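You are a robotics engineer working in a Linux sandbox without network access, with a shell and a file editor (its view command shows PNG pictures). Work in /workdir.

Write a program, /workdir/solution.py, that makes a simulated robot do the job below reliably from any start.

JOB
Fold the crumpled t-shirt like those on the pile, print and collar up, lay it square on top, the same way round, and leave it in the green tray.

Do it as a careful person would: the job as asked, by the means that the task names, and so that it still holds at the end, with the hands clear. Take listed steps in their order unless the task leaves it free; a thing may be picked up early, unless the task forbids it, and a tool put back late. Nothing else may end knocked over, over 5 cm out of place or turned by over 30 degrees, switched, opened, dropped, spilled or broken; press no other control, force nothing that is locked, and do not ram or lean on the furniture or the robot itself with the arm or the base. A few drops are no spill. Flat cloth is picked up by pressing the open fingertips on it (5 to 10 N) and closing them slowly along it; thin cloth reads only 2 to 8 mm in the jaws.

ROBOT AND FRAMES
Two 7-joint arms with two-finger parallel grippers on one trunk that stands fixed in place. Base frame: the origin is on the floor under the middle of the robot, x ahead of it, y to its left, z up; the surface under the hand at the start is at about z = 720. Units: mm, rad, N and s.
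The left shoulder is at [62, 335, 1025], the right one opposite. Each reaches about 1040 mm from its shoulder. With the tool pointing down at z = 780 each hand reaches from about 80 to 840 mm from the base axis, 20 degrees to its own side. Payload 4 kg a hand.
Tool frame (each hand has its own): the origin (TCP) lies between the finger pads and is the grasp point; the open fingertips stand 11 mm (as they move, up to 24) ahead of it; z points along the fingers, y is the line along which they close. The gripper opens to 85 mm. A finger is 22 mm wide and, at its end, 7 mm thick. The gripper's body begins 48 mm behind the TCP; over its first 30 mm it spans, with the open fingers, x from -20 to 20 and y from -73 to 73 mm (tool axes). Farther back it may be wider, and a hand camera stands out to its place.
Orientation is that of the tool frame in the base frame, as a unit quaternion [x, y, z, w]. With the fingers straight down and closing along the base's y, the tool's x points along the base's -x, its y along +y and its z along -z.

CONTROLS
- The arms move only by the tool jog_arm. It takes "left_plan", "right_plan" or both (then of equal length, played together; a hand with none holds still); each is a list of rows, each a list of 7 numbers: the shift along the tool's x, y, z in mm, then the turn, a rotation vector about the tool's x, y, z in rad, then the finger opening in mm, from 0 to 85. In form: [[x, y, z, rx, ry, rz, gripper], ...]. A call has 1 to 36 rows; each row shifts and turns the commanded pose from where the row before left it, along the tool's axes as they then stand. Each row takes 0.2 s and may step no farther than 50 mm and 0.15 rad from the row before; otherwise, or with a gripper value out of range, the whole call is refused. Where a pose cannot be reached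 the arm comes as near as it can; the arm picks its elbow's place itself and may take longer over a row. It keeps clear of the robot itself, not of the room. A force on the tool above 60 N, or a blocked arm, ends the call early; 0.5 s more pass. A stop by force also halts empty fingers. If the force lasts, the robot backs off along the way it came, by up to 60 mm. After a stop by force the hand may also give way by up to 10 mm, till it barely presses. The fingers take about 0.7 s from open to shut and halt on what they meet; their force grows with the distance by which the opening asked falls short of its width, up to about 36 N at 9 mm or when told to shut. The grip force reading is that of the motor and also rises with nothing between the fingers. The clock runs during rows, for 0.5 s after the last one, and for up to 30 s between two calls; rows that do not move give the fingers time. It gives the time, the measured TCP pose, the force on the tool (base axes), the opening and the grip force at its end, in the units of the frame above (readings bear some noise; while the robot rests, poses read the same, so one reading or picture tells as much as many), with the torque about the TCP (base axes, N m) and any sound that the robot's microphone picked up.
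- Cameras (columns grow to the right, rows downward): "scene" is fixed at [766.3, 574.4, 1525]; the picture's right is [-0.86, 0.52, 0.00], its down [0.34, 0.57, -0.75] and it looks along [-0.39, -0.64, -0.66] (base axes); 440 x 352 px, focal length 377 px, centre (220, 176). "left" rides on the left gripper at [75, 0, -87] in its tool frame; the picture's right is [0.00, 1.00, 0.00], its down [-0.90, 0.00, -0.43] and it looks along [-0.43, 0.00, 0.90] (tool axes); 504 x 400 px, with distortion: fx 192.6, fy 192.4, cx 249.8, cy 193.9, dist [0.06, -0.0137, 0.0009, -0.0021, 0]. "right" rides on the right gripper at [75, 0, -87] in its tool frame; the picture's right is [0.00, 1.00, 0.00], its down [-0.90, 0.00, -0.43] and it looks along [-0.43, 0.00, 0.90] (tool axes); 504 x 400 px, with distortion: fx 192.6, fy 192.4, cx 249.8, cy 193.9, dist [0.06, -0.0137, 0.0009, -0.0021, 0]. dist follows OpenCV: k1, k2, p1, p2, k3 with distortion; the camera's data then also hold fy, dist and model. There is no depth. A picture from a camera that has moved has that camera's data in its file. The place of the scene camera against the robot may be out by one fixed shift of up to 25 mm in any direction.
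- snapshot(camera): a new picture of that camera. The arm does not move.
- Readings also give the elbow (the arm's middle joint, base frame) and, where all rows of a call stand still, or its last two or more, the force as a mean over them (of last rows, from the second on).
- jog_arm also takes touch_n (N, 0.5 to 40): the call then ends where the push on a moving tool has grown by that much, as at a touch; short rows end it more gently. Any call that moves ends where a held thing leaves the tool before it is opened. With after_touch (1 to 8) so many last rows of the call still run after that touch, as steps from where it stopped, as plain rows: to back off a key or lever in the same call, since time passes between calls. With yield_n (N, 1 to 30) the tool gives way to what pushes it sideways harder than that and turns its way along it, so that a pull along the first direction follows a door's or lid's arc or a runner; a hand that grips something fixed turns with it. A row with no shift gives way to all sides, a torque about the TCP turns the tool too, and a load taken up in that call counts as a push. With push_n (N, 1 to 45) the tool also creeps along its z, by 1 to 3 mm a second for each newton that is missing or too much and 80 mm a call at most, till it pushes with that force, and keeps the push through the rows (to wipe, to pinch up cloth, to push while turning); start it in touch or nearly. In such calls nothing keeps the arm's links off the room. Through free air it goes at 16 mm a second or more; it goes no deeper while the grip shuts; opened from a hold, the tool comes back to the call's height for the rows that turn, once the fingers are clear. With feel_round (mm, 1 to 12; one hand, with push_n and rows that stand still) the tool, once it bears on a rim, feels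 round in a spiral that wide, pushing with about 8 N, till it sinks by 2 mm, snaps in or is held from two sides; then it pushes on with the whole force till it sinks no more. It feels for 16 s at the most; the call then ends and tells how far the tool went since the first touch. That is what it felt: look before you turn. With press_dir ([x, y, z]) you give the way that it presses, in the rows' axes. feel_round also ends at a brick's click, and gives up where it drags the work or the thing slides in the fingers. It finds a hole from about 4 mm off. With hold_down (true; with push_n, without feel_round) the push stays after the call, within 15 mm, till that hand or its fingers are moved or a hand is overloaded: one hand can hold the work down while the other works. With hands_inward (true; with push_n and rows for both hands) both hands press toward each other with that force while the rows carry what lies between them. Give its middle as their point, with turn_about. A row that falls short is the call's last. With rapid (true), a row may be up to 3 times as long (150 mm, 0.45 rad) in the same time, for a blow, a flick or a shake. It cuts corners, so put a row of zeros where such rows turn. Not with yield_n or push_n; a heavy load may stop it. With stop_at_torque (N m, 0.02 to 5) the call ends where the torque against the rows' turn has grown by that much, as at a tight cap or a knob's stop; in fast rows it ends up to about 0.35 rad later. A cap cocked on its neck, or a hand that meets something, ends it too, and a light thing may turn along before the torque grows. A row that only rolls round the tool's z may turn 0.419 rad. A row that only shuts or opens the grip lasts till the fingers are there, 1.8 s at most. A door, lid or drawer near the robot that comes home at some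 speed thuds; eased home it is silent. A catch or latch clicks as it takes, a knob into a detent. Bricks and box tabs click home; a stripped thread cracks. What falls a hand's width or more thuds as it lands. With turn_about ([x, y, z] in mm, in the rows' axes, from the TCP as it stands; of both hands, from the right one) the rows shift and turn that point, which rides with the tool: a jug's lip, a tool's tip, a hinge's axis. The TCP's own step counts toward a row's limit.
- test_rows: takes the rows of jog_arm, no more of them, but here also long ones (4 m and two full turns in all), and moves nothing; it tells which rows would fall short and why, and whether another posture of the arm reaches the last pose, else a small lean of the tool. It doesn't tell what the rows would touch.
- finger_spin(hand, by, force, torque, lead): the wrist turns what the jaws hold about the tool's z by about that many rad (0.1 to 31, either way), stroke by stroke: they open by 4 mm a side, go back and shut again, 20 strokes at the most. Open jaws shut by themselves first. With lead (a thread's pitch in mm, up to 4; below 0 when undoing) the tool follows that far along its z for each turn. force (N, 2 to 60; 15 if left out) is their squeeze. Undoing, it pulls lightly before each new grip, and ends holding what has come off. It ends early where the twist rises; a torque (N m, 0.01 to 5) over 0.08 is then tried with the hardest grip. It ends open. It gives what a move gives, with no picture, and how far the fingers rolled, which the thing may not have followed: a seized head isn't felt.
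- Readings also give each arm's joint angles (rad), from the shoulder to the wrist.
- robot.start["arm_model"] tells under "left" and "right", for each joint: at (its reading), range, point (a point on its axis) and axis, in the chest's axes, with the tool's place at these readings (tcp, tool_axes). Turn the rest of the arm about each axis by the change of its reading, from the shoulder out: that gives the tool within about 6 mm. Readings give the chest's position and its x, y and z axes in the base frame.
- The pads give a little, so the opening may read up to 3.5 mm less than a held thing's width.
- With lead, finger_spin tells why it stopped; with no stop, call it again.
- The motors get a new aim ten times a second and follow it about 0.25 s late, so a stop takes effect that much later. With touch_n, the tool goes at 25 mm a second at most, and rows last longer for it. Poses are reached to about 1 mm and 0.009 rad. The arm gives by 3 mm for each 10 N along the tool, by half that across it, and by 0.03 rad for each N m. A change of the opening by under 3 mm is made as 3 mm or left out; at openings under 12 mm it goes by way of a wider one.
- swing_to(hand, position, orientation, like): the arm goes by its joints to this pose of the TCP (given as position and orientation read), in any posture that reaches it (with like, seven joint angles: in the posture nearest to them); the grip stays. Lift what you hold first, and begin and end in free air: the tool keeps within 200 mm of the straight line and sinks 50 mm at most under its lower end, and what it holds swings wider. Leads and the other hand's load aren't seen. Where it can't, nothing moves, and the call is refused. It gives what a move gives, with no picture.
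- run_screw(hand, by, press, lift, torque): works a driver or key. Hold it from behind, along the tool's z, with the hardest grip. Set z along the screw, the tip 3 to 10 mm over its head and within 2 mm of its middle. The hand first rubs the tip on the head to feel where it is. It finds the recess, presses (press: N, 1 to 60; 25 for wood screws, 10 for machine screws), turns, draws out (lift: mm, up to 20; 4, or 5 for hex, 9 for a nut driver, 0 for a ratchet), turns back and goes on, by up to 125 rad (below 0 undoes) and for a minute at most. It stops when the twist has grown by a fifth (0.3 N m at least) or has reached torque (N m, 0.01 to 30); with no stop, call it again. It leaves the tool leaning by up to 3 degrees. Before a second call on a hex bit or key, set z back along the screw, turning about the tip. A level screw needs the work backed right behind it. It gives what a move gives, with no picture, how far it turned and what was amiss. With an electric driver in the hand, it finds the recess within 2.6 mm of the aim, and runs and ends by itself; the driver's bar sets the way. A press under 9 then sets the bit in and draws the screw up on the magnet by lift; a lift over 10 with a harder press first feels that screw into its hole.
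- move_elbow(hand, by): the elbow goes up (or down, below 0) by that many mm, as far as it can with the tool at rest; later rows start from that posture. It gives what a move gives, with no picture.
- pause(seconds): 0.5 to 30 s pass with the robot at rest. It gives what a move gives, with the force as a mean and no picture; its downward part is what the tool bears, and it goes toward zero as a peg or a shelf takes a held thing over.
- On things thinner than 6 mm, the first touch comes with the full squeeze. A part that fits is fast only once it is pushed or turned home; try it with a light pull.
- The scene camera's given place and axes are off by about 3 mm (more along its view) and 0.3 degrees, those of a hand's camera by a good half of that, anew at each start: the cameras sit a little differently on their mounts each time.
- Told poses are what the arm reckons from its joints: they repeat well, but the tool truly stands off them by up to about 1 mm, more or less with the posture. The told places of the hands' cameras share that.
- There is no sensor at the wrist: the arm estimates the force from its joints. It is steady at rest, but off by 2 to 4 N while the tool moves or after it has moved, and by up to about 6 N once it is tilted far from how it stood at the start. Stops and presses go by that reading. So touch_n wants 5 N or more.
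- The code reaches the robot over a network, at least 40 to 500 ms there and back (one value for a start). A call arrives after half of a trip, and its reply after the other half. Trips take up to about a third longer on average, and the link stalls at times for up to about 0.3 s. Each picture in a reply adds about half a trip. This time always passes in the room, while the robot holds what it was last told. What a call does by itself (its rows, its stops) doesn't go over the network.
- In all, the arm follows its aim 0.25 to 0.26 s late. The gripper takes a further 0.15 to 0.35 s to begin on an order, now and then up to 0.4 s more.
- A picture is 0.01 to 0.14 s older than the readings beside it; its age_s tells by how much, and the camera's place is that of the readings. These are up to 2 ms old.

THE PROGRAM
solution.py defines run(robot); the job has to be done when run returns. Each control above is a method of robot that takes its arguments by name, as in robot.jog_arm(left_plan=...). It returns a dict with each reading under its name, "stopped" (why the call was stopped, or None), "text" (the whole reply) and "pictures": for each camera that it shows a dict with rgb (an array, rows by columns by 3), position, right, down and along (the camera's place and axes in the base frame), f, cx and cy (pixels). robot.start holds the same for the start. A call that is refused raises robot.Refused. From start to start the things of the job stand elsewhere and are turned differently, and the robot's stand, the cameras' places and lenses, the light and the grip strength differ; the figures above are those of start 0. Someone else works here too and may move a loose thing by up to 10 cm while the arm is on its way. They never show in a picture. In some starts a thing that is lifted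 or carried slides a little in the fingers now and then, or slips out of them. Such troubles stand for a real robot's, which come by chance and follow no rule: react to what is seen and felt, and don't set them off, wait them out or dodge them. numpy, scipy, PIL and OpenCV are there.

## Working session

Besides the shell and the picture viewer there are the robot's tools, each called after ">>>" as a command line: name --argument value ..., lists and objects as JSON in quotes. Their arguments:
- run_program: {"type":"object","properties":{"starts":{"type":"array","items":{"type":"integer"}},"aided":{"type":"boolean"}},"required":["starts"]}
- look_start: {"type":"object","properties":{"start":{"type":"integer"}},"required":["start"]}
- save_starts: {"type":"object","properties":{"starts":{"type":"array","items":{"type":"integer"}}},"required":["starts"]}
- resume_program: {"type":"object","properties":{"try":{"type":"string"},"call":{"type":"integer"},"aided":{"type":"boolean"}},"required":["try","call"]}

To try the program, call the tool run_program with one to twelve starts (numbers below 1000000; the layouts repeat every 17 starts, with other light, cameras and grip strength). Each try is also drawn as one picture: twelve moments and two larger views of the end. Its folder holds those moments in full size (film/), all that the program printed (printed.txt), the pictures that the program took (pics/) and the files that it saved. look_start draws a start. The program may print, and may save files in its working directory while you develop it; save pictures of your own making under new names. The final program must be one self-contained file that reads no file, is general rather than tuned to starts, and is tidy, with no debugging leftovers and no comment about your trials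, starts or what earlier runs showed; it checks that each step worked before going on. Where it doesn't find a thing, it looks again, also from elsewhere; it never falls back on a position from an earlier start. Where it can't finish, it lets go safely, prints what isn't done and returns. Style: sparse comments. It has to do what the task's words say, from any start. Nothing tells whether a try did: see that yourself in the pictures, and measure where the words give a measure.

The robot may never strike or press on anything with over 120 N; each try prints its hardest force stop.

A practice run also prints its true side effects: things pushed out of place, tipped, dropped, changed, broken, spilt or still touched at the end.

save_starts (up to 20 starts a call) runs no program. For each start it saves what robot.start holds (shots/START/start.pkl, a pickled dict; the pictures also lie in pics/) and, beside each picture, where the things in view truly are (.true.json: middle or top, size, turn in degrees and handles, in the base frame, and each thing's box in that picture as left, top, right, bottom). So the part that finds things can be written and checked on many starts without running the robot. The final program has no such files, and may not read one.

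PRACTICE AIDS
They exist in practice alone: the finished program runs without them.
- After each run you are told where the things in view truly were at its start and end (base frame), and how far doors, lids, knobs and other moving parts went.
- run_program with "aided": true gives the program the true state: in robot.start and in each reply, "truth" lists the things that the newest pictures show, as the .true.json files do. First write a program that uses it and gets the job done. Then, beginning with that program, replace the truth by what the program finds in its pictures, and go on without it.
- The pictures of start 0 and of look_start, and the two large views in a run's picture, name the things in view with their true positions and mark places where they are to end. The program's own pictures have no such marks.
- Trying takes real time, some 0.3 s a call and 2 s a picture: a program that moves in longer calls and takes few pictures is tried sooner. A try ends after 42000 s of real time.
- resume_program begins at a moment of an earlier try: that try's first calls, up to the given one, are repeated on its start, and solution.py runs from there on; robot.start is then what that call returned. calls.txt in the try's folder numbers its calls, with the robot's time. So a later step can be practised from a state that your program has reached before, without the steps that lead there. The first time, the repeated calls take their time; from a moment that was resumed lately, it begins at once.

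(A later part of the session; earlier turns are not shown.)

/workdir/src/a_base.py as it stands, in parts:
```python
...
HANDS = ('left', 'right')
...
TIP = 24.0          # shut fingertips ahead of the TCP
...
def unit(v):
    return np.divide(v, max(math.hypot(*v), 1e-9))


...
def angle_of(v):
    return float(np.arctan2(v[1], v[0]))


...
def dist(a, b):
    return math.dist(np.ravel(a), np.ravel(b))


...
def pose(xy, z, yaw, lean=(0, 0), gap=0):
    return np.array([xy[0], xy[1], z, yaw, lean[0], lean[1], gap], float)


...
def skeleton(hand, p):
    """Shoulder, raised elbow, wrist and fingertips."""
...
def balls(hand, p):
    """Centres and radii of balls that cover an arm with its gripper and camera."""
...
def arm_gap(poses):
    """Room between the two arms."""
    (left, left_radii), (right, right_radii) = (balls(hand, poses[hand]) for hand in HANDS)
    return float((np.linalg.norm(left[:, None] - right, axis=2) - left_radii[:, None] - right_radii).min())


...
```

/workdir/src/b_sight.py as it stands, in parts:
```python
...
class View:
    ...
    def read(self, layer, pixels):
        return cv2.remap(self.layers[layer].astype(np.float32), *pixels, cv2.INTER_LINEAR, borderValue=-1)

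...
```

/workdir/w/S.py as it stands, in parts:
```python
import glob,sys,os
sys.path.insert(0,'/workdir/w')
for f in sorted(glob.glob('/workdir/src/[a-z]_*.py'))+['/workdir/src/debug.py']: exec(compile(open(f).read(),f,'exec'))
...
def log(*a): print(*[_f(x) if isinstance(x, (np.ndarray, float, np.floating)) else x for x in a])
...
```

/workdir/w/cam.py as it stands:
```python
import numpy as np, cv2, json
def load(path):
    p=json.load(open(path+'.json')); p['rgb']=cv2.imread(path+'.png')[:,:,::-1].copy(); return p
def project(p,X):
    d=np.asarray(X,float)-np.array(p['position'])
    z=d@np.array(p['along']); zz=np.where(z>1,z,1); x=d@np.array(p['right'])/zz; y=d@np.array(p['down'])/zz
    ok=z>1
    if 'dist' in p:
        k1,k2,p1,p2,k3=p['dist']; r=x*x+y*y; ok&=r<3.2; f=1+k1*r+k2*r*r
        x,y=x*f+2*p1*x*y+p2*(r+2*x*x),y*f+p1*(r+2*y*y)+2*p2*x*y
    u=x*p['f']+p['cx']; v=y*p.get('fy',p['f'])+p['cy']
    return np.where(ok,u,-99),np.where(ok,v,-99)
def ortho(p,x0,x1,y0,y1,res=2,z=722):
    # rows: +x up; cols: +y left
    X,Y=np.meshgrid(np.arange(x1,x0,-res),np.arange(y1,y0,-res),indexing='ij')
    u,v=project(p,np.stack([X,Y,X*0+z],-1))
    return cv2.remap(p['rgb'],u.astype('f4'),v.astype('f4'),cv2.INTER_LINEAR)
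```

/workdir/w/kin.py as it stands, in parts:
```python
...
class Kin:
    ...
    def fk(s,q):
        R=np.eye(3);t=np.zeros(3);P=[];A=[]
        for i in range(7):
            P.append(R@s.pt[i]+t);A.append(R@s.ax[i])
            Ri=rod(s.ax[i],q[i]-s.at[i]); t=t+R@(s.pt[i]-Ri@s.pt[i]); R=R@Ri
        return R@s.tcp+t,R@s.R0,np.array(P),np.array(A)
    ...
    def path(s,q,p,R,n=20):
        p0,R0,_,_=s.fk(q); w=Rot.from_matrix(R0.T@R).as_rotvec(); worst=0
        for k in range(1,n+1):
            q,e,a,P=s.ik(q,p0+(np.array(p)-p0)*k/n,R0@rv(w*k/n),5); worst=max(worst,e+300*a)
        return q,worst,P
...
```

```bash
cd /workdir && grep -n -B12 -A4 "meet the other arm" runs/011_start87/log.txt | cut -c1-230 | head -60;  grep -n -B12 -A4 "meet the other arm" runs/011_start90/log.txt | cut -c1-230 | head -30; cat w/kin.py | head -80
```

```text
106- . t101.6 dt4.2 r16 n8 l[384 67 850 -2.73 l0.00 e1 F0,-2,1 w42.0 g0 el321] r[650 13 850 -0.88 l0.00 e1 F-1,-0,-0 w41.6 g0 el37] 
107-  joints -0.09 1.08 -1.52 1.84 1.10 1.40 1.04 | 0.64 1.09 0.41 0.63 -0.36 1.47 -1.27 |
108-ELBOW left 171
109- . t104.7 dt3.1 r11 n1 l[384 67 850 -2.73 l0.00 e1 F1,-0,1 w42.0 g0 el44] r[650 13 850 -0.88 l0.00 e1 F-1,-0,0 w41.6 g0 el37] 
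110-  joints 0.47 0.49 -0.30 1.86 0.19 0.82 1.87 | 0.64 1.09 0.41 0.63 -0.36 1.47 -1.27 |
111- . t106.1 dt1.4 r22 n4 l[384 67 720 -2.73 l0.00 e1 F1,0,5 w42.3 g0 el45] r[650 13 720 -0.88 l0.00 e1 F-0,-0,3 w42.0 g0 el43] 
112-  joints 0.54 0.75 -0.21 1.96 0.31 0.46 1.76 | 0.65 1.22 0.38 0.77 -0.38 1.21 -1.24 |
113- . t107.7 dt1.6 r81 n5 r[633 -0.18 720 -0.88 l0.00 e3 F1,1,4 w3.1 g6 el55] l[393 47 720 -2.73 l0.00 e3 F-2,4,10 w2.8 g4 el48] 
114-  joints 0.55 0.77 -0.22 1.89 0.31 0.52 1.75 | 0.67 1.16 0.41 0.91 -0.41 1.13 -1.19 |
115-pinched 3.10 2.80 6.30 3.70
116- . t111.2 dt3.5 r137 n33 l[391 89 732 -2.71 l0.00 e424 F1,1,1 w2.8 g3 el81] r[639 45 732 -0.86 l0.00 e433 F-1,-0,-0 w3.1 g6 el225] 
117-  joints 0.80 0.53 -0.31 0.87 0.16 1.76 1.69 | 0.46 0.68 0.44 0.59 -0.29 1.85 -1.07 |
118:    > left hand out of reach, approached as far as the arm can: row 9 (row 9: the arm would meet the other arm; short by 14.0 mm and 0.0 rad)
119-TROUBLE a move ended early: out of reach
120- . t116.0 dt4.8 r125 n7 l[360 -78 780 -2.72 l0.00 e238 F2,1,3 w2.8 g3 el214] r[608 -138 780 -0.87 l0.00 e227 F-1,-0,-0 w3.1 g7 el88] 
121-  joints 0.35 0.99 -1.67 1.20 1.05 1.85 1.06 | 0.51 0.69 0.40 0.93 -0.25 1.55 -1.06 |
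122:    > left hand out of reach, approached as far as the arm can: row 3 (row 3: the arm would meet the other arm; short by 13.0 mm and 0.0 rad)
123- . t117.2 dt1.2 r34 n1 l[360 -77 1018 -2.72 l0.01 e0 F2,1,3 w29.7 g0 el256] r[608 -139 1007 -0.87 l0.01 e0 F-0,-0,-0 w30.1 g0 el44] 
124-  joints 0.35 0.99 -1.67 1.20 1.05 1.85 1.06 | 0.51 0.69 0.40 0.93 -0.25 1.55 -1.06 |
125- . t118.0 dt0.8 r23 n1 l[360 -77 1018 -2.72 l0.01 e0 F2,1,3 w29.7 g0 el257] r[608 -139 1007 -0.87 l0.01 e0 F-0,-0,-0 w30.1 g0 el44] 
126-  joints 0.35 0.99 -1.67 1.20 1.05 1.85 1.06 | 0.51 0.69 0.40 0.93 -0.25 1.55 -1.06 |
--
324- . t315.7 dt3.8 r15 n8 l[425 62 850 -2.82 l0.00 e3 F1,1,2 w42.3 g0 el144] r[676 -24 850 -0.96 l0.00 e2 F-0,-1,1 w42.0 g0 el41] 
325-  joints 0.10 0.70 -0.84 1.72 0.61 0.99 1.64 | 0.58 1.11 0.47 0.59 -0.41 1.49 -1.29 |
326-ELBOW left 38
327- . t317.6 dt1.9 r4 n1 l[425 62 850 -2.82 l0.00 e3 F2,1,1 w42.3 g0 el43] r[676 -24 850 -0.96 l0.00 e2 F-1,-0,-0 w42.0 g0 el42] 
328-  joints 0.45 0.56 -0.27 1.74 0.19 0.87 2.01 | 0.58 1.11 0.47 0.60 -0.41 1.49 -1.28 |
329- . t319.0 dt1.4 r11 n4 l[425 62 720 -2.82 l0.00 e3 F0,1,6 w42.7 g0 el44] r[676 -24 720 -0.96 l0.00 e2 F0,0,1 w42.0 g0 el49] 
330-  joints 0.50 0.79 -0.20 1.83 0.29 0.54 1.93 | 0.59 1.23 0.43 0.74 -0.43 1.23 -1.25 |
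331- . t320.6 dt1.6 r38 n5 r[659 -36 720 -0.96 l0.00 e3 F1,0,5 w2.8 g5 el56] l[432 43 720 -2.82 l0.00 e4 F0,4,10 w2.8 g5 el42] 
332-  joints 0.53 0.81 -0.19 1.77 0.26 0.58 1.94 | 0.61 1.17 0.43 0.89 -0.43 1.15 -1.22 |
333-pinched 2.80 2.80 4.80 5.10
334- . t325.1 dt4.5 r103 n33 l[393 88 732 -2.66 l0.00 e437 F-0,-1,1 w2.8 g5 el57] r[636 45 732 -0.80 l0.00 e465 F-1,1,-1 w2.8 g4 el248] 
335-  joints 0.82 0.62 -0.32 0.70 0.20 1.82 1.72 | 0.24 0.67 0.11 0.58 -0.07 1.89 -1.06 |
336:    > left hand out of reach, approached as far as the arm can: row 10 (row 10: the arm would meet the other arm; short by 39.0 mm and 0.052 rad)
337-TROUBLE a move ended early: out of reach
338- . t328.0 dt2.9 r64 n7 l[372 -58 780 -2.75 l0.00 e2 F0,0,2 w2.8 g5 el47] r[596 -158 780 -0.88 l0.00 e1 F0,-0,-0 w2.8 g5 el12] 
339-  joints 0.74 0.75 -0.24 1.64 0.23 0.79 1.67 | 0.36 0.84 0.09 1.39 -0.09 0.91 -1.12 |
340- . t329.4 dt1.4 r31 n1 l[372 -58 780 -2.75 l0.00 e2 F0,1,2 w29.7 g0 el47] r[596 -158 780 -0.88 l0.00 e1 F1,-0,-0 w30.1 g0 el12] 
287-SHIRT 0.56 537 -73 1.42 flaw 128 wr 25 area 68960 bar 478 -150 hem 7.53 shoulders 124 sleeves 127
288-MOVE hem
289-carry ['left', 'right'] 0.41 387 -222 720 -0.79 0.00 0.00 0.00 628 -249 720 0.49 0.00 0.00 0.00
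290- . t251.3 dt3.2 r10 n5 l[372 -236 850 -0.79 l0.00 e1 F2,0,-0 w41.9 g0 el19] r[638 -268 850 0.49 l0.00 e1 F-0,-0,-2 w41.9 g0 el13] 
291-  joints 1.02 0.95 -0.10 0.90 0.09 1.29 -0.32 | 0.16 0.79 0.11 1.23 -0.09 1.13 0.45 |
292- . t253.5 dt2.2 r31 n4 l[372 -236 720 -0.79 l0.00 e4 F-1,0,7 w42.2 g1 el19] r[638 -268 720 0.49 l0.00 e1 F-0,0,1 w42.2 g0 el11] 
293-  joints 1.03 1.10 -0.09 1.00 0.10 1.04 -0.33 | 0.15 0.97 0.09 1.33 -0.10 0.85 0.45 |
294- . t255.1 dt1.6 r43 n5 l[387 -222 720 -0.79 l0.00 e6 F-2,-0,8 w3.5 g24 el20] r[628 -249 720 0.49 l0.00 e4 F-0,-2,4 w2.6 g6 el10] 
295-  joints 0.99 1.09 -0.10 1.03 0.10 1.02 -0.30 | 0.18 0.95 0.09 1.36 -0.10 0.83 0.43 |
296-pinched 3.50 2.60 24 5.50
297- . t257.6 dt2.5 r60 n29 l[428 112 732 -0.86 l0.00 e385 F-0,1,-0 w3.5 g23 el142] r[673 69 732 0.43 l0.09 e403 F0,0,-2 w2.6 g6 el271] 
298-  joints 1.00 0.84 -0.11 0.89 0.09 1.36 -0.29 | 0.12 0.73 0.06 0.94 -0.12 1.53 0.43 |
299:    > left hand out of reach, approached as far as the arm can: row 4 (row 4: the arm would meet the other arm; short by 52.0 mm and 0.035 rad)
300-TROUBLE a move ended early: out of reach
301- . t261.7 dt4.1 r88 n7 l[397 -69 780 -0.79 l0.00 e1 F-1,0,0 w3.5 g24 el222] r[643 -99 780 0.50 l0.00 e4 F-0,-0,1 w2.6 g6 el12] 
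302-  joints 0.32 1.07 -1.09 1.54 1.02 1.16 -0.82 | 0.42 0.98 0.10 1.07 -0.10 1.09 0.17 |
303- . t263.1 dt1.4 r30 n1 l[397 -69 780 -0.79 l0.00 e1 F0,0,0 w29.4 g0 el222] r[643 -99 780 0.50 l0.00 e2 F-1,0,-1 w29.4 g0 el12] 
import numpy as np, pickle
from scipy.spatial.transform import Rotation as Rot
DOWN = np.diag([-1.0, 1.0, -1.0])
def rz(a): return Rot.from_rotvec([0, 0, a]).as_matrix()
def rv(v): return Rot.from_rotvec(v).as_matrix()
def down(yaw=0.0, pitch=0.0, roll=0.0):
    return rz(yaw) @ DOWN @ rv([0, pitch, 0]) @ rv([roll, 0, 0])
def rod(a,t):
    K=np.array([[0,-a[2],a[1]],[a[2],0,-a[0]],[-a[1],a[0],0]]); return np.eye(3)+np.sin(t)*K+(1-np.cos(t))*K@K
class Kin:
    def __init__(s,start,h):
        m=start['arm_model'][h]; c=np.array(start['chest position'])
        s.at=np.array(m['at']); s.lo,s.hi=np.array(m['range']).T; s.pt=np.array(m['point'])+c; s.ax=np.array(m['axis']); s.ax/=np.linalg.norm(s.ax,axis=1)[:,None]
        s.tcp=np.array(m['tcp'])+c; s.R0=Rot.from_matrix(np.array(m['tool_axes']).T).as_matrix()
    def fk(s,q):
        R=np.eye(3);t=np.zeros(3);P=[];A=[]
        for i in range(7):
            P.append(R@s.pt[i]+t);A.append(R@s.ax[i])
            Ri=rod(s.ax[i],q[i]-s.at[i]); t=t+R@(s.pt[i]-Ri@s.pt[i]); R=R@Ri
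        return R@s.tcp+t,R@s.R0,np.array(P),np.array(A)
    def ik(s,q,p,R,it=12):
        q=q.copy()
        for _ in range(it):
            p0,R0,P,A=s.fk(q)
            e=np.r_[(p-p0)/300,Rot.from_matrix(R@R0.T).as_rotvec()]
            J=np.vstack([np.cross(A,p0-P).T/300,A.T])
            m=0.3
            g=np.clip(s.lo+m-q,0,None)-np.clip(q-s.hi+m,0,None)
            Ji=J.T@np.linalg.inv(J@J.T+1e-3*np.eye(6))
            dq=Ji@e+(np.eye(7)-Ji@J)@g*0.3
            q=np.clip(q+dq/max(1,np.abs(dq).max()/0.3),s.lo,s.hi)
        p0,R0,P,A=s.fk(q)
        return q,np.linalg.norm(p-p0),np.linalg.norm(Rot.from_matrix(R@R0.T).as_rotvec()),P
    def path(s,q,p,R,n=20):
        p0,R0,_,_=s.fk(q); w=Rot.from_matrix(R0.T@R).as_rotvec(); worst=0
        for k in range(1,n+1):
            q,e,a,P=s.ik(q,p0+(np.array(p)-p0)*k/n,R0@rv(w*k/n),5); worst=max(worst,e+300*a)
        return q,worst,P
if __name__=='__main__':
    np.set_printoptions(precision=2,suppress=True)
    st=pickle.load(open('shots/0/start.pkl','rb'))
    K={h:Kin(st,h) for h in ('left','right')}
    def seq(h,L):
        q=K[h].at
        for p,R in L:
            q,w,P=K[h].path(q,p,down(*R)); print(h,p,np.round(R,2),q,'err %.1f'%w,'elbow',P[3].round())
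        print()
    pi=np.pi
    seq('left',[([451,199,1250],(0,)),([458,128,1252],(0,)),([462,100,1252],(0,))])
    seq('left',[([520,250,950],(pi/2,pi/2)),([520,0,830],(pi/2,pi/2)),([520,0,1350],(pi/2,1.0))])
    seq('left',[([520,250,950],(-pi/2,-1.13)),([520,0,830],(-pi/2,-1.13)),([520,0,1350],(-pi/2,-1.0))])
    seq('right',[([520,-250,950],(pi/2,-1.13)),([520,0,830],(pi/2,-1.13)),([520,0,1350],(pi/2,-1.0))])
    seq('right',[([520,-250,950],(-pi/2,pi/2)),([520,0,830],(-pi/2,pi/2)),([520,0,1350],(-pi/2,1.0))])
    seq('right',[([520,-250,950],(pi/2,0)),([520,-250,950],(pi,0)),([520,-250,950],(-pi/2,pi/2)),([520,0,830],(-pi/2,pi/2)),([520,0,1350],(-pi/2,1.0))])
    seq('left',[([520,250,950],(pi/2,0)),([520,250,950],(pi,0)),([520,250,950],(-pi/2,-1.13)),([520,0,830],(-pi/2,-1.13)),([520,0,1350],(-pi/2,-1.0))])
    for s in range(17):
        st=pickle.load(open(f'shots/{s}/start.pkl','rb')); print(s,st['left_joint angles'],st['right_joint angles'],st['chest position'],st['left_orientation'])
```

```bash
cd /workdir && cat w/S.py | head -40; ls shots; ls shots/0 shots/0/pics; cat > w/t22.py <<'EOF'
import sys; sys.path.insert(0,'/workdir/w')
from S import *
from kin import Kin
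import re,pickle
st=pickle.load(open('shots/0/start.pkl','rb')); K={h:Kin(st,h) for h in HANDS}
def state(q,h,gap):
    tcp,R,P,A=K[h].fk(q); z=R[:,2]; lean=unit(z[:2])*np.arccos(np.clip(-z[2],-1,1))
    x=Rotation.from_rotvec([-lean[1],lean[0],0]).apply(R[:,0]); tip=tcp+TIP*z
    return pose(tip,tip[2],angle_of(x),lean,gap),P[3]
def tb(h,p,el):
    c,r=balls(h,p); s,e,w,t=skeleton(h,p); c[:18]=np.vstack([np.linspace(s,el,9),np.linspace(el,w,9)]); return c,r
rows=[]
for f in sorted(glob.glob('runs/0*/log.txt')):
    L=open(f).read().split('\n')
    for i,l in enumerate(L):
        if l.startswith('  joints'):
            q=np.array([float(x) for x in l.replace('|','').split()[1:]])
            if len(q)!=14: continue
            hit='meet the other' in L[i+1]
            w=re.findall(r' w([\d\.]+)',L[i-1]); gap=float(w[0]) if w else 0
            if len(w)<2 and not hit: continue
            S_={h:state(q[7*k:7*k+7],h,gap) for k,h in enumerate(HANDS)}
            (a,ra),(b,rb)=[tb(h,*S_[h]) for h in HANDS]
            D=np.linalg.norm(a[:,None]-b,axis=2)-ra[:,None]-rb; ij=np.unravel_index(D.argmin(),D.shape)
            g=arm_gap({h:S_[h][0] for h in HANDS})
            rows.append((D.min(),hit,f[5:17],i,ij,g,[np.round(S_[h][0][:4],1) for h in HANDS],[round(dist(S_[h][1],skeleton(h,S_[h][0])[1])) for h in HANDS]))
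rows.sort(key=lambda r:r[0])
for r in rows:
    if r[1] or r[0]<8: print('HIT' if r[1] else '   ',r[2],r[3],'true gap %.0f'%r[0],tuple(map(int,r[4])),'assumed %.0f'%r[5],*r[6],r[7])
EOF
python3 w/t22.py | cut -c1-200 | head -70
```

```text
import glob,sys,os
sys.path.insert(0,'/workdir/w')
for f in sorted(glob.glob('/workdir/src/[a-z]_*.py'))+['/workdir/src/debug.py']: exec(compile(open(f).read(),f,'exec'))
from cam import load,ortho
def log(*a): print(*[_f(x) if isinstance(x, (np.ndarray, float, np.floating)) else x for x in a])
def rgbmap(p,z): return ortho(p,ORIGIN[0]-CELL,ORIGIN[0]+CELL*(GRID.shape[0]-1),ORIGIN[1]-CELL,ORIGIN[1]+CELL*(GRID.shape[1]-1),CELL,z)[::-1,::-1].copy()
def draw(im,pts,col,closed=True):
    if pts is not None: cv2.polylines(im,[np.round((np.asarray(pts)-ORIGIN)/CELL*16).astype('i4')[:,::-1]],closed,col,1,cv2.LINE_AA,4)
def dot(im,p,col,r=3): cv2.circle(im,tuple(int(v) for v in np.round((np.asarray(p)[:2]-ORIGIN)/CELL)[::-1]),r,col,1)
def crop(im,c,hx,hy,scale=1,label=''):
    i,j=np.round((np.asarray(c)-ORIGIN)/CELL).astype(int)+400; P=np.pad(im,((400,400),(400,400),(0,0))); a,b=int(hx/CELL),int(hy/CELL)
    o=cv2.resize(P[i-a:i+a,j-b:j+b][::-1,::-1],None,fx=scale,fy=scale,interpolation=cv2.INTER_CUBIC if scale>1 else cv2.INTER_AREA)
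    for k,l in enumerate(label.split('\n')): cv2.putText(o,l,(3,13+13*k),0,.42,(255,255,255))
    return o
def tile(T,cols,out):
    T=list(T)
    while len(T)%cols: T.append(T[0]*0)
    cv2.imwrite(out,np.vstack([np.hstack(T[i:i+cols]) for i in range(0,len(T),cols)])[:,:,::-1])
0
1
10
11
12
13
14
15
16
2
3
4
5
6
7
8
9
shots/0:
pics
start.pkl

shots/0/pics:
000_left.json
000_left.png
000_left.true.json
000_right.json
000_right.png
000_right.true.json
000_scene.json
000_scene.png
000_scene.true.json
HIT 011_start89/ 220 true gap -19 (17, 14) assumed 12 [372.4  75.7 886.4  -2.6] [4.973e+02 4.140e+01 8.749e+02 1.000e-01] [181, 109]
    011_start89/ 224 true gap -19 (17, 14) assumed 12 [372.4  75.7 886.4  -2.6] [4.973e+02 4.140e+01 8.749e+02 1.000e-01] [181, 109]
    009_start1/l 131 true gap -17 (17, 15) assumed -12 [411.9 103.4 800.3  -3.1] [526.4  96.6 800.3  -0. ] [73, 24]
    011_start88/ 265 true gap -14 (14, 17) assumed 7 [ 5.233e+02 -7.250e+01  8.456e+02  1.000e-01] [379.3 -81.3 850.5  -3.1] [62, 113]
    011_start88/ 268 true gap -14 (14, 17) assumed 7 [ 5.233e+02 -7.250e+01  8.456e+02  1.000e-01] [379.3 -81.3 850.5  -3.1] [62, 113]
    011_start88/ 596 true gap -14 (14, 17) assumed 7 [524.  -72.4 846.7  -0. ] [372.7 -66.3 852.3  -3.1] [59, 94]
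    011_start88/ 593 true gap -13 (14, 17) assumed 9 [524.  -72.4 846.7  -0. ] [373.7 -74.  851.4  -3.1] [59, 123]
    011_start89/ 229 true gap -13 (17, 14) assumed 19 [370.1  78.  899.5  -2.7] [503.3  37.3 897.3   0. ] [121, 107]
    011_start89/ 226 true gap -12 (17, 14) assumed 20 [370.5  71.7 901.8  -2.7] [503.9  38.4 902.7   0. ] [180, 106]
    009_start1/l 108 true gap -9 (15, 17) assumed -17 [524.3   2.9 798.2   0. ] [411.4   1.  801.7   3.1] [36, 55]
    009_start1/l 129 true gap -9 (17, 15) assumed -4 [399.3  97.8 802.5  -3.1] [526.4  96.6 800.3  -0. ] [72, 24]
HIT 011_start101 779 true gap -9 (17, 13) assumed 6 [ 451.9 -174.9  855.4   -2.6] [ 5.741e+02 -1.725e+02  8.509e+02  1.000e-01] [105, 42]
    011_start99/ 230 true gap -8 (17, 14) assumed 3 [405.6 118.4 729.4  -3.1] [541.2 121.1 726.    0. ] [45, 39]
    010_start76/ 177 true gap -8 (17, 13) assumed 10 [ 452.7 -184.8  846.3   -2.7] [ 5.864e+02 -1.714e+02  8.532e+02  1.000e-01] [75, 56]
    011_start97/ 168 true gap -7 (17, 14) assumed 5 [ 420.6 -178.4  849.1   -2.8] [ 546.2 -180.3  851.     0. ] [45, 52]
    011_start99/ 228 true gap -6 (17, 14) assumed 6 [397.2  96.7 726.2  -3.1] [541.1 102.8 724.7   0. ] [44, 41]
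    011_start101 783 true gap -6 (17, 13) assumed 8 [ 448.4 -173.6  850.2   -2.6] [ 5.741e+02 -1.725e+02  8.509e+02  1.000e-01] [47, 42]
    009_start1/l 32 true gap -5 (28, 19) assumed -5 [384.4 152.3 801.8  -0. ] [526.4 148.9 797.3  -0. ] [47, 27]
    011_start99/ 226 true gap -5 (17, 14) assumed 8 [402.2  96.3 849.5  -3.1] [538.5 103.  852.4   0. ] [46, 36]
    009_start1/l 88 true gap -5 (17, 15) assumed -9 [405.9 149.5 801.4  -1.6] [525.5 151.7 801.7   1.6] [88, 15]
    011_start92/ 1140 true gap -4 (7, 17) assumed 2 [ 6.810e+02  2.187e+02  8.501e+02 -7.000e-01] [4.033e+02 2.279e+02 8.513e+02 6.000e-01] [7, 66]
    011_start97/ 165 true gap -4 (17, 14) assumed 8 [ 415.7 -178.   846.3   -2.8] [ 546.2 -180.3  851.     0. ] [204, 52]
    009_start1/l 48 true gap -4 (21, 26) assumed -4 [528.6 152.5 799.2  -0. ] [384.8 150.2 800.7  -0. ] [45, 18]
    009_start1/l 68 true gap -4 (26, 21) assumed -4 [ 384.9 -111.   800.9   -0. ] [ 524.8 -112.5  801.9   -0. ] [64, 39]
    010_start78/ 262 true gap -4 (13, 17) assumed 5 [645.8 191.8 848.9   0. ] [501.6 186.5 850.3  -3.1] [21, 125]
    009_start1/l 86 true gap -4 (17, 15) assumed -7 [399.1 150.9 799.6  -1.6] [521.5 148.3 795.8   1.6] [88, 15]
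    010_start78/ 265 true gap -3 (13, 17) assumed 5 [645.8 191.8 848.9   0. ] [501.8 187.9 850.1  -3.1] [21, 37]
    009_start1/l 52 true gap -3 (19, 28) assumed -3 [530.1 150.4 799.6  -0. ] [391.2 155.1 800.3   0. ] [48, 17]
    011_start99/ 223 true gap -2 (17, 14) assumed 11 [399.7  98.5 848.8  -3.1] [538.5 103.  852.4   0. ] [216, 36]
    011_start88/ 607 true gap -2 (13, 17) assumed 1 [523.7 296.1 894.3  -0. ] [370.7 295.6 898.3   3.1] [13, 59]
    009_start1/l 50 true gap -2 (19, 28) assumed -2 [526.8 152.1 799.5  -0. ] [384.2 154.4 800.8   0. ] [47, 18]
    009_start1/l 12 true gap -2 (21, 26) assumed -2 [ 520.5 -111.   801.6   -0. ] [ 372.7 -110.6  802.2   -0. ] [43, 22]
    009_start1/l 16 true gap -2 (19, 28) assumed -2 [ 528.4 -108.9  803.1    0. ] [ 384.2 -109.1  798.4    0. ] [42, 24]
    010_start73/ 227 true gap -1 (13, 17) assumed 6 [ 6.027e+02  8.000e+01  8.453e+02 -2.000e-01] [ 4.695e+02  1.069e+02  8.488e+02 -2.000e-01] [28, 67]
    011_start87/ 204 true gap -1 (28, 26) assumed -1 [ 3.600e+02 -2.451e+02  8.516e+02  6.000e-01] [ 557.6 -279.4  849.1    2.3] [70, 54]
    009_start1/l 127 true gap -1 (17, 14) assumed 5 [386.7 100.7 800.8   3.1] [526.4  96.6 800.3  -0. ] [72, 24]
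    011_start101 426 true gap -1 (19, 27) assumed -1 [ 4.768e+02 -3.011e+02  7.734e+02  1.000e-01] [ 3.275e+02 -3.109e+02  7.803e+02  1.000e-01] [8, 51]
    011_start87/ 201 true gap -0 (28, 26) assumed -0 [ 3.600e+02 -2.451e+02  8.516e+02  6.000e-01] [ 557.8 -280.3  847.8    2.3] [70, 206]
    009_start1/l 34 true gap -0 (28, 19) assumed -0 [385.8 154.2 801.4  -0. ] [530.7 145.9 802.1  -0. ] [45, 25]
    010_start76/ 184 true gap 0 (17, 15) assumed -1 [ 456.  -186.9  725.    -2.7] [ 582.4 -152.7  724.6    0. ] [73, 34]
    009_start1/l 106 true gap 0 (15, 17) assumed -7 [524.3   2.9 798.2   0. ] [396.1   0.8 799.9   3.1] [36, 55]
    011_start87/ 300 true gap 0 (28, 26) assumed 0 [ 3.658e+02 -2.345e+02  8.540e+02  5.000e-01] [ 559.8 -263.2  845.6    2.3] [25, 43]
    011_start88/ 280 true gap 0 (13, 17) assumed 4 [525.8 284.9 893.3  -0. ] [378.  288.  893.7   3.1] [13, 65]
    011_start101 785 true gap 1 (17, 12) assumed 1 [ 451.2 -180.4  858.3   -2.6] [ 5.792e+02 -1.698e+02  7.241e+02  1.000e-01] [44, 1]
    011_start98/ 482 true gap 1 (13, 24) assumed 2 [7.145e+02 9.780e+01 7.220e+02 1.000e-01] [574.8  88.3 847.9  -3.1] [3, 172]
    011_start94/ 314 true gap 1 (26, 21) assumed 1 [335.7 -94.1 892.2  -1.5] [ 352.3 -243.4  888.8   -1.5] [3, 3]
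    010_start78/ 272 true gap 1 (14, 17) assumed 7 [645.7 189.8 723.    0. ] [494.9 160.2 724.   -3.1] [26, 43]
    011_start100 1062 true gap 1 (19, 26) assumed 1 [ 6.469e+02 -8.910e+01  7.283e+02 -2.000e-01] [ 4.981e+02 -8.180e+01  7.257e+02 -2.000e-01] [39, 39]
    011_start87/ 211 true gap 1 (28, 26) assumed 1 [ 3.552e+02 -2.486e+02  7.238e+02  6.000e-01] [ 565.9 -268.   723.7    2.3] [65, 61]
    011_start98/ 479 true gap 1 (13, 17) assumed 9 [7.149e+02 9.740e+01 8.486e+02 1.000e-01] [577.8  85.2 848.9  -3.1] [15, 148]
    011_start98/ 476 true gap 1 (13, 17) assumed 9 [7.149e+02 9.740e+01 8.486e+02 1.000e-01] [580.3  85.4 850.9  -3.1] [15, 211]
    010_start73/ 234 true gap 1 (19, 26) assumed 1 [ 6.029e+02  7.840e+01  7.234e+02 -2.000e-01] [ 4.655e+02  7.880e+01  7.269e+02 -2.000e-01] [38, 76]
    011_start87/ 216 true gap 2 (28, 26) assumed 2 [ 565.6 -290.8  734.6   -2.6] [ 344.1 -247.7  729.7   -0.8] [39, 1]
    011_start94/ 297 true gap 2 (26, 21) assumed 2 [498.7  55.5 850.4  -0. ] [ 6.428e+02  4.810e+01  8.493e+02 -1.000e-01] [43, 20]
    010_start83/ 239 true gap 2 (26, 21) assumed 2 [ 396.3 -268.1  775.5   -1.4] [ 425.9 -397.2  778.3   -1.4] [38, 32]
    011_start94/ 309 true gap 2 (28, 19) assumed 2 [366.6 -88.8 779.7  -1.5] [ 381.5 -239.8  779.5   -1.5] [4, 7]
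    011_start98/ 415 true gap 2 (21, 22) assumed 2 [574.6 228.8 738.8  -2.8] [697.7 223.5 735.3   0. ] [54, 73]
    011_start87/ 312 true gap 2 (28, 26) assumed 2 [ 568.  -292.   733.3   -2.6] [ 346.8 -245.5  732.6   -0.9] [35, 7]
    009_start1/l 14 true gap 2 (21, 26) assumed 2 [ 528.2 -107.9  800.9    0. ] [ 376.7 -110.5  800.2    0. ] [42, 22]
    011_start88/ 598 true gap 2 (14, 16) assumed 22 [529.8 -77.  727.4  -0. ] [375.6 -70.4 723.8  -3.1] [59, 89]
    011_start94/ 299 true gap 3 (27, 24) assumed 3 [495.7  56.3 847.2  -0. ] [642.6  56.9 724.7  -0. ] [40, 19]
    011_start94/ 599 true gap 3 (28, 24) assumed 3 [497.9  48.  848.8  -0. ] [637.5  44.9 722.   -0. ] [25, 17]
    011_start94/ 597 true gap 3 (26, 21) assumed 3 [498.9  45.7 851.5  -0. ] [634.9  49.1 849.    0. ] [32, 21]
    010_start79/ 150 true gap 3 (17, 15) assumed 1 [ 442.  -182.5  724.1   -2.7] [ 562.1 -156.2  725.9    0. ] [58, 42]
    011_start87/ 297 true gap 3 (28, 26) assumed 3 [ 3.658e+02 -2.345e+02  8.540e+02  5.000e-01] [ 564.8 -262.9  849.     2.3] [25, 146]
    011_start87/ 307 true gap 3 (28, 26) assumed 3 [ 3.621e+02 -2.304e+02  7.181e+02  5.000e-01] [ 573.1 -260.7  725.9    2.3] [23, 41]
    010_start68/ 238 true gap 3 (28, 19) assumed 3 [3.962e+02 9.600e+00 7.231e+02 1.000e-01] [5.328e+02 4.260e+01 7.282e+02 1.000e-01] [22, 25]
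    011_start88/ 271 true gap 3 (14, 16) assumed 19 [ 5.250e+02 -7.480e+01  7.241e+02  1.000e-01] [377.7 -85.  725.3  -3.1] [63, 106]
    011_start94/ 594 true gap 3 (27, 21) assumed 3 [497.7  50.  849.   -0. ] [635.5  48.9 852.    0. ] [215, 21]
    009_start1/l 125 true gap 4 (17, 14) assumed 11 [380.8  97.8 801.   -3.1] [526.4  96.6 800.3  -0. ] [71, 24]
```

```bash
cd /workdir && python3 w/t22.py | grep HIT | cut -c1-220; grep -h "    >" runs/01[01]*/log.txt | sed 's/[0-9][0-9.]*/N/g' | sort | uniq -c | sort -rn | head -30; cat w/t14.py; cat w/mock.py | head -150
```

```text
HIT 011_start89/ 220 true gap -19 (17, 14) assumed 12 [372.4  75.7 886.4  -2.6] [4.973e+02 4.140e+01 8.749e+02 1.000e-01] [181, 109]
HIT 011_start101 779 true gap -9 (17, 13) assumed 6 [ 451.9 -174.9  855.4   -2.6] [ 5.741e+02 -1.725e+02  8.509e+02  1.000e-01] [105, 42]
HIT 011_start87/ 120 true gap 11 (17, 11) assumed 40 [ 364.   -77.3 1019.6   -2.7] [ 6.0950e+02 -1.3630e+02  1.0098e+03 -9.0000e-01] [256, 43]
HIT 011_start92/ 645 true gap 12 (17, 11) assumed 11 [ 4.825e+02 -1.166e+02  8.297e+02 -2.000e-01] [ 7.000e+02 -7.730e+01  8.456e+02  6.000e-01] [90, 2]
HIT 011_start87/ 116 true gap 15 (24, 11) assumed 36 [ 362.5  -86.5 1115.6   -2.7] [ 6.0980e+02 -1.4520e+02  1.1192e+03 -9.0000e-01] [33, 33]
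HIT 011_start90/ 297 true gap 18 (17, 10) assumed 21 [ 3.830e+02 -2.234e+02  9.250e+02 -8.000e-01] [ 6.303e+02 -2.477e+02  9.751e+02  5.000e-01] [18, 4]
HIT 011_start87/ 334 true gap 51 (24, 11) assumed 55 [ 385.8 -111.3 1120.2   -2.7] [ 6.094e+02 -2.144e+02  1.120e+03 -9.000e-01] [32, 6]
      7     > left hand out of reach, approached as far as the arm can: row N (row N: the arm would meet the other arm; short by N mm and N rad)
      4     > right hand out of reach, approached as far as the arm can: row N (row N: joint N, N at its end (N is at the shoulder); short by N mm and N rad)
      2     > right hand out of reach, approached as far as the arm can: row N
      2     > left hand out of reach, approached as far as the arm can: row N
# kinematic test of arrangement, half fold, dock and transfer over layouts and pile directions
import sys; sys.path.insert(0,'/workdir/w')
from S import *
import sv,types,time as _time; from S import _f
NEAR=[200,200,200,200,200,250,300,300,250,300,300,200,200,400,200,300,250]; LEFT=[700,900,400,1000,800,650,800,600,750,600,800,1000,600,700,800,600,650]
import S; S.log=lambda *a:None
def rect(c,s,a): return painted(np.array(c)+np.array([[1,1],[1,-1],[-1,-1],[-1,1]])*np.array(s)/2@frame_of(heading(a)))
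face=1; sys.argv[1:1]=[0,0]
for n in map(int,sys.argv[4:] or range(17)):
    T=sv.truth(n+17); g=lambda k:[np.array(T[k]['centre'][:2]),T[k]['size'][:2],np.radians(T[k]['yaw'])]
    for extra in np.arange(int(sys.argv[3]))*2*np.pi/int(sys.argv[3]):
        Bk,Gr=g('washing basket'),g('green tray'); Gr[2]+=extra
        bins={'basket':rect(*Bk),'tray':rect(*Gr)}
        table=(GRID[...,0]>NEAR[n])&(GRID[...,0]<FAR)&(GRID[...,1]<LEFT[n])&(GRID[...,1]>min(RIGHT,GRID[bins['tray']][:,1].min()))
        pile=types.SimpleNamespace(centre=Gr[0],way=heading(Gr[2]+np.pi/2),z=764)
        t=_time.time(); shifts,c,way=arrange(table,bins,pile); t=_time.time()-t
        bins={k:painted(outline(bins[k])+s) for k,s in shifts.items()}
        b=Bundle.__new__(Bundle); b.__dict__.update(centre=c-97*way,way=-way,length=190,width=176); bm=rect(b.centre,(190,176),angle_of(way)); b.edge=outline(bm)
        grips=b.grips(); box=Box(bins['tray']); O=[]; why=''
        for cost,centre,turn in docks(table,bins,bm,angle_of(pile.way)-angle_of(face*b.way)):
            try:
                w='r'; rim_hold('tray',box,centre,turn,rect(box.centre,(180,199),Gr[2])); w='c'
                ca=Carry(PARK,grips,stack_paths(grips,b,centre,pile.way@frame_of(heading(turn)),764),None); O.append((cost+100*ca.cost,cost,centre,turn,ca)); why+='+'
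            except NoWay: why+=w
        s='%d pile %4d | basket %s tray %s stage %s %.2f t%.0f %s'%(n,np.degrees(angle_of(pile.way)),_f(shifts['basket']).replace('0.00','0'),_f(shifts['tray']).replace('0.00','0'),_f(c),angle_of(way),t,why)
        if O:
            tot,cost,centre,turn,ca=min(O,key=lambda o:o[0]); last=settled(ca.legs[-1][1])
            s+=' | dock %s %.2f cost %d wedge %s gap %d endlean %s turn %.1f'%(_f(centre),turn,cost,_f([math.hypot(*p[4:6]) for p in ca.shut.values()]),arm_gap(ca.shut),_f([math.hypot(*p[4:6]) for p in last.values()]),ca.legs[-1][1]['left'][3]-ca.shut['left'][3])
        ok=''
        for off in ((40,30),(-40,30),(40,-30),(-40,-30),(0,0)):
            spot=box.centre+np.array(off)@frame_of(box.way); ow=unit(spot-box.centre+box.way); J=Job.__new__(Job); J.tips_taken=0; J.way=way; J.stage=c; J.bins=bins
            J.carry=lambda grips,paths,feel: Carry(PARK,grips,paths,J.walls())
            try: J.draw_out(Grip(spot-16*ow,ow,16,764),70); ok+='+'
            except NoWay: ok+='-'
        print(s,'| off pile',ok,flush=True)
# rough cloth + render mock: python3 w/mock.py LAYOUT...   (log and pictures in /tmp/mock/LAYOUT)
import sys,os,pickle,runpy,shutil,time,traceback; sys.path.insert(0,'/workdir/w')
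import cv2, mock0, sv
from kin import *
from cam import project
from scipy.spatial import Delaunay
import scipy.sparse as sp
HALF=np.array([(-192,141),(29,143),(29,176),(86,222),(138,158),(160,119),(194,48),(183,0)],float); PAT=np.vstack([HALF*[1,-1],HALF[-2::-1]])
NEAR=[200,200,200,200,200,250,300,300,250,300,300,200,200,400,200,300,250]; LEFT=[700,900,400,1000,800,650,800,600,750,600,800,1000,600,700,800,600,650]
def rot(a): return np.array([[np.cos(a),np.sin(a)],[-np.sin(a),np.cos(a)]])
def rect(c,s,a): return c+np.array([[1,1],[1,-1],[-1,-1],[-1,1]])*np.array(s)/2@rot(a)
class Robot(mock0.Robot):
    def __init__(s,n):
        super().__init__(n); T=sv.truth(n+17); s.n=n; s.k=0; g=lambda k:[np.array(T[k]['centre'][:2]),T[k]['size'][:2],np.radians(T[k]['yaw'])]
        s.B,s.G,s.P=g('washing basket'),g('green tray'),g('folded yellow t-shirt1'); s.B0=(s.B[0].copy(),s.B[2]); s.G0=s.G[0].copy(); s.left=LEFT[n]
        pts=[a+(b-a)*t for a,b in zip(PAT,np.roll(PAT,-1,0)) for t in np.arange(0,1,1/np.ceil(np.linalg.norm(b-a)/20))]
        ins=lambda p:cv2.pointPolygonTest(PAT.astype('f4'),(float(p[0]),float(p[1])),True)
        pts+=[p for p in [(x+10*(j%2),y) for j,y in enumerate(np.arange(-216,220,18)) for x in np.arange(-200,200,20)] if ins(p)>11]
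        s.U=np.array(pts,float); s.T=np.array([t for t in Delaunay(s.U).simplices if ins(s.U[t].mean(0))>1]); N=len(s.U)
        D=np.linalg.norm(s.U[:,None]-s.U,axis=2); s.D=D; i,j=np.nonzero(np.triu((D>0)&(D<43))); s.i,s.j,s.L=i,j,D[i,j]; s.kk=np.where(s.L<27,1,.012)
        s.M=sp.csr_matrix((np.r_[np.ones(len(i)),-np.ones(len(i))],(np.r_[i,j],np.r_[np.arange(len(i)),np.arange(len(i))])),shape=(N,len(i)))
        s.X=np.c_[s.B[0]+(s.U*[.33,.42])@rot(s.B[2]),724+np.random.rand(N)*20]; s.V=s.X*0; s.land=np.zeros(N); s.held={}; s.bh=None; s.clock=0; s.cmd={'left':85,'right':85}
    def tip(s,h): p,R,_,_=s.K[h].fk(s.q[h]); return p+24*R[:,2],R
    def floor(s,X): return np.where((np.abs((X[:,:2]-s.P[0])@rot(s.P[2]).T)<[135,160]).all(1),765,721.)
    def step(s,goal,n=10):
        start={h:s.X[s.held[h]].copy() for h in s.held}
        for k in range(n):
            s.clock+=1; X0=s.X; X=X0+s.V*.8; X[:,2]-=1.6; F=s.floor(X0)
            for it in range(20):
                d=X[s.j]-X[s.i]; l=np.linalg.norm(d,axis=1)+1e-6; X=X+.25*(s.M@(d*((l-s.L)/l*np.where(l>s.L,np.maximum(s.kk,.25),s.kk))[:,None]))
                for h,I in s.held.items():
                    a=start[h]+(goal[h]-start[h])*(k+1)/n; X[I]=a
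                    v=X-a[0]; r=np.linalg.norm(v,axis=1)+1e-6; X-=v*(np.clip(r-s.D[I[0]]*1.02,0,None)/r)[:,None]
                on=X[:,2]<F; X[on,2]=F[on]; m=(X-X0)[on,:2]; r=np.linalg.norm(m,axis=1,keepdims=True)+1e-9; X[on,:2]-=m*np.minimum(1,.08/r)
            s.land[X[:,2]>F+8]=s.clock; s.V=X-X0; s.X=X
    def jog_arm(s,left_plan=None,right_plan=None,rapid=False,**kw):
        P={h:p for h,p in (('left',left_plan),('right',right_plan)) if p}; n=len(left_plan or right_plan); assert all(len(p)==n<=36 for p in P.values()); t=s.t
        for k in range(n):
            mock0.Robot.jog_arm(s,**{h+'_plan':[p[k]] for h,p in P.items()},rapid=rapid)
            for h,p in P.items():
                tip,R=s.tip(h); g=p[k][6]
                if g==0 and s.cmd[h]>0:
                    for O in (s.B,s.G):
                        loc=np.abs((tip[:2]-O[0])@rot(O[2]).T)-np.array(O[1])/2
                        if abs(loc.max())<10 and tip[2]<770: s.bh=((O[0]-tip[:2])@rot(np.arctan2(R[1,1],R[0,1])).T,O[2]-np.arctan2(R[1,1],R[0,1]),O,h)
                    if not s.bh and tip[2]<800:
                        r=np.linalg.norm(s.X[:,:2]-tip[:2],axis=1); I=np.argsort(r)[:max(2,(r<15).sum())]
                        if r.min()<18: s.held[h]=I; s.off=getattr(s,'off',{}); s.off[h]=(s.X[I]-tip)*[1,1,0]@R
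                if g>0:
                    if h in s.held:
                        if len(s.held)==2 and s.high>1000: s.snap=[s.U[I].mean(0) for I in s.held.values()]
                        del s.held[h]; s.settle=8
                    if s.bh and h==s.bh[3]: s.bh=None
                s.cmd[h]=g
                if s.bh and h==s.bh[3]:
                    a=np.arctan2(R[1,1],R[0,1]); c=tip[:2]+s.bh[0]@rot(a); O=s.bh[2]
                    da=a+s.bh[1]-O[2]
                    if np.linalg.norm(s.X[:,:2].mean(0)-O[0])<100: s.X[:,:2]=c+(s.X[:,:2]-O[0])@rot(da)
                    if O is s.G: s.P[0]=c+(s.P[0]-O[0])@rot(da); s.P[2]+=da
                    O[0],O[2]=c,a+s.bh[1]
            if s.held or getattr(s,'settle',0)>0:
                s.settle=getattr(s,'settle',0)-1; s.step({h:s.tip(h)[0]+s.off[h]@s.tip(h)[1].T for h in s.held})
            s.high=max(getattr(s,'high',0),s.X[:,2].max()) if s.held else getattr(s,'high',0)*(len(s.held)>0)
            gp=min(np.linalg.norm(a-b) for a in s.chain('left') for b in s.chain('right'))
            s.gp=min(getattr(s,'gp',999),gp)
        s.t=t+.2*n+.7; return s.reply()
    def chain(s,h):
        p,R,P,_=s.K[h].fk(s.q[h]); J=[P[1],P[3],P[5],p-110*R[:,2]]; return [a+(b-a)*t for a,b in zip(J,J[1:]) for t in np.linspace(0,1,6)]
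    def reply(s):
        L=super().reply()
        for h in s.K: L[h+'_width']=s.cmd[h] or (3 if h in s.held or s.bh else 0)
        return L
    def snapshot(s,camera):
        s.t+=.3; s.k+=1
        if getattr(s,'snap',None):
            a,b=s.snap; s.snap=None
            if abs(a[0]-b[0])<40 and abs(a[0])>120:
                Y=s.X[:,:2]-s.X[:,:2].mean(0); U=s.U-s.U.mean(0); u,_,vt=np.linalg.svd(U.T@Y); s.X=np.c_[U@(u@vt)+s.X[:,:2].mean(0),np.full(len(U),721.)]; s.V*=0
        if camera=='scene': return {'pictures':{'scene':None}}
        p,R,_,_=s.K[camera].fk(s.q[camera]); c=dict(s.start['pictures'][camera]); c.update(position=p+R@[75,0,-87],right=R[:,1],down=R@[-.902,0,-.431],along=R@[-.431,0,.902]); im=np.zeros((400,504,3),'u1'); im[:]=(150,75,65)
        def poly(Q,z,col,sub=1):
            Q=np.asarray(Q,float)
            if sub>1: Q=np.array([a+(b-a)*t for a,b in zip(Q,np.roll(Q,-1,0)) for t in np.arange(sub)/sub])
            u,v=project(c,Q if z is None else np.c_[Q,np.full(len(Q),z)])
            if (u!=-99).all(): cv2.fillPoly(im,[(np.c_[u,v]*16).astype('i4')],col,cv2.LINE_8,4)
        for x in range(NEAR[s.n],1200,100):
            for y in np.arange(s.left,-1300,-100): poly(rect(np.array([x+50,y-50]),(101,101),0),720,(170,113,68))
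        for o,col,top in ((s.B,(60,110,190),765),(s.G,(50,115,55),780)):
            for z in np.linspace(720,top,8): poly(rect(*o),z,col,6)
        pr=lambda c_,sz,col:poly(rect(s.P[0]+np.array(c_)@rot(s.P[2]),sz,s.P[2]),764,col,3)
        pr((0,0),(172,188),(205,172,65)); pr((0,10),(48,14),(80,80,120)); pr((0,-45),(50,8),(165,145,85)); pr((0,-65),(70,8),(165,145,85))
        X,T=s.X,s.T; nz=np.cross(X[T[:,1]]-X[T[:,0]],X[T[:,2]]-X[T[:,0]])[:,2]
        for k in np.argsort(s.land[T].mean(1)):
            a,b=s.U[T[k]].mean(0); col=(205,172,65)
            if nz[k]>0 and abs(b)<24 and 96<a<116: col=(80,80,120)
            if nz[k]>0 and abs(b)<34 and 25<a<60: col=(175,150,80)
            poly(X[T[k]]+[0,0,2],None,col)
        F=np.array([(0,400),(0,335),(50,288),(110,275),(172,222),(182,250),(155,305),(165,350),(200,325),(250,325),(250,400)]); cv2.fillPoly(im,[F],(20,15,15)); cv2.fillPoly(im,[F*[-1,1]+[498,0]],(20,15,15))
        c['rgb']=im; cv2.imwrite('%03d_%s.png'%(s.k,camera),im[:,:,::-1]); return {'stopped':None,'text':'','pictures':{camera:c}}
if __name__=='__main__':
    for n in sys.argv[1:]:
        d='/tmp/mock/'+n; shutil.rmtree(d,True); os.makedirs(d); os.chdir(d); np.random.seed(int(n)); r=Robot(int(n)); t=time.time()
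        def relief(views,spots):
            d=np.linalg.norm(spots[:,:,None]-r.X[:,:2],axis=3).min(2); return np.where(d<18,788.,764.)
        g={'__name__':'sol'}; exec(compile(open('/workdir/solution.py').read(),'solution.py','exec'),g); g['relief']=relief; g['ATTEMPTS']=int(os.environ.get('ATT',2))
        if os.environ.get('LAX'):
            class J(g['Job']):
                leeway=property(lambda s:float(os.environ['LAX']),lambda s,v:None)
            g['Job']=J
        try: g['run'](r)
        except Exception: traceback.print_exc()
        loc=(r.X[:,:2]-r.P[0])@rot(r.P[2]).T
        print('layout',n,'sim',round(r.t),'real',round(time.time()-t),'cloth in pile frame',loc.min(0).round(),loc.max(0).round(),'gap',round(r.gp),'basket off',(r.B[0]-r.B0[0]).round(),(r.G[0]-r.G0).round(),'MB',__import__('resource').getrusage(0).ru_maxrss//1024,flush=True)
```

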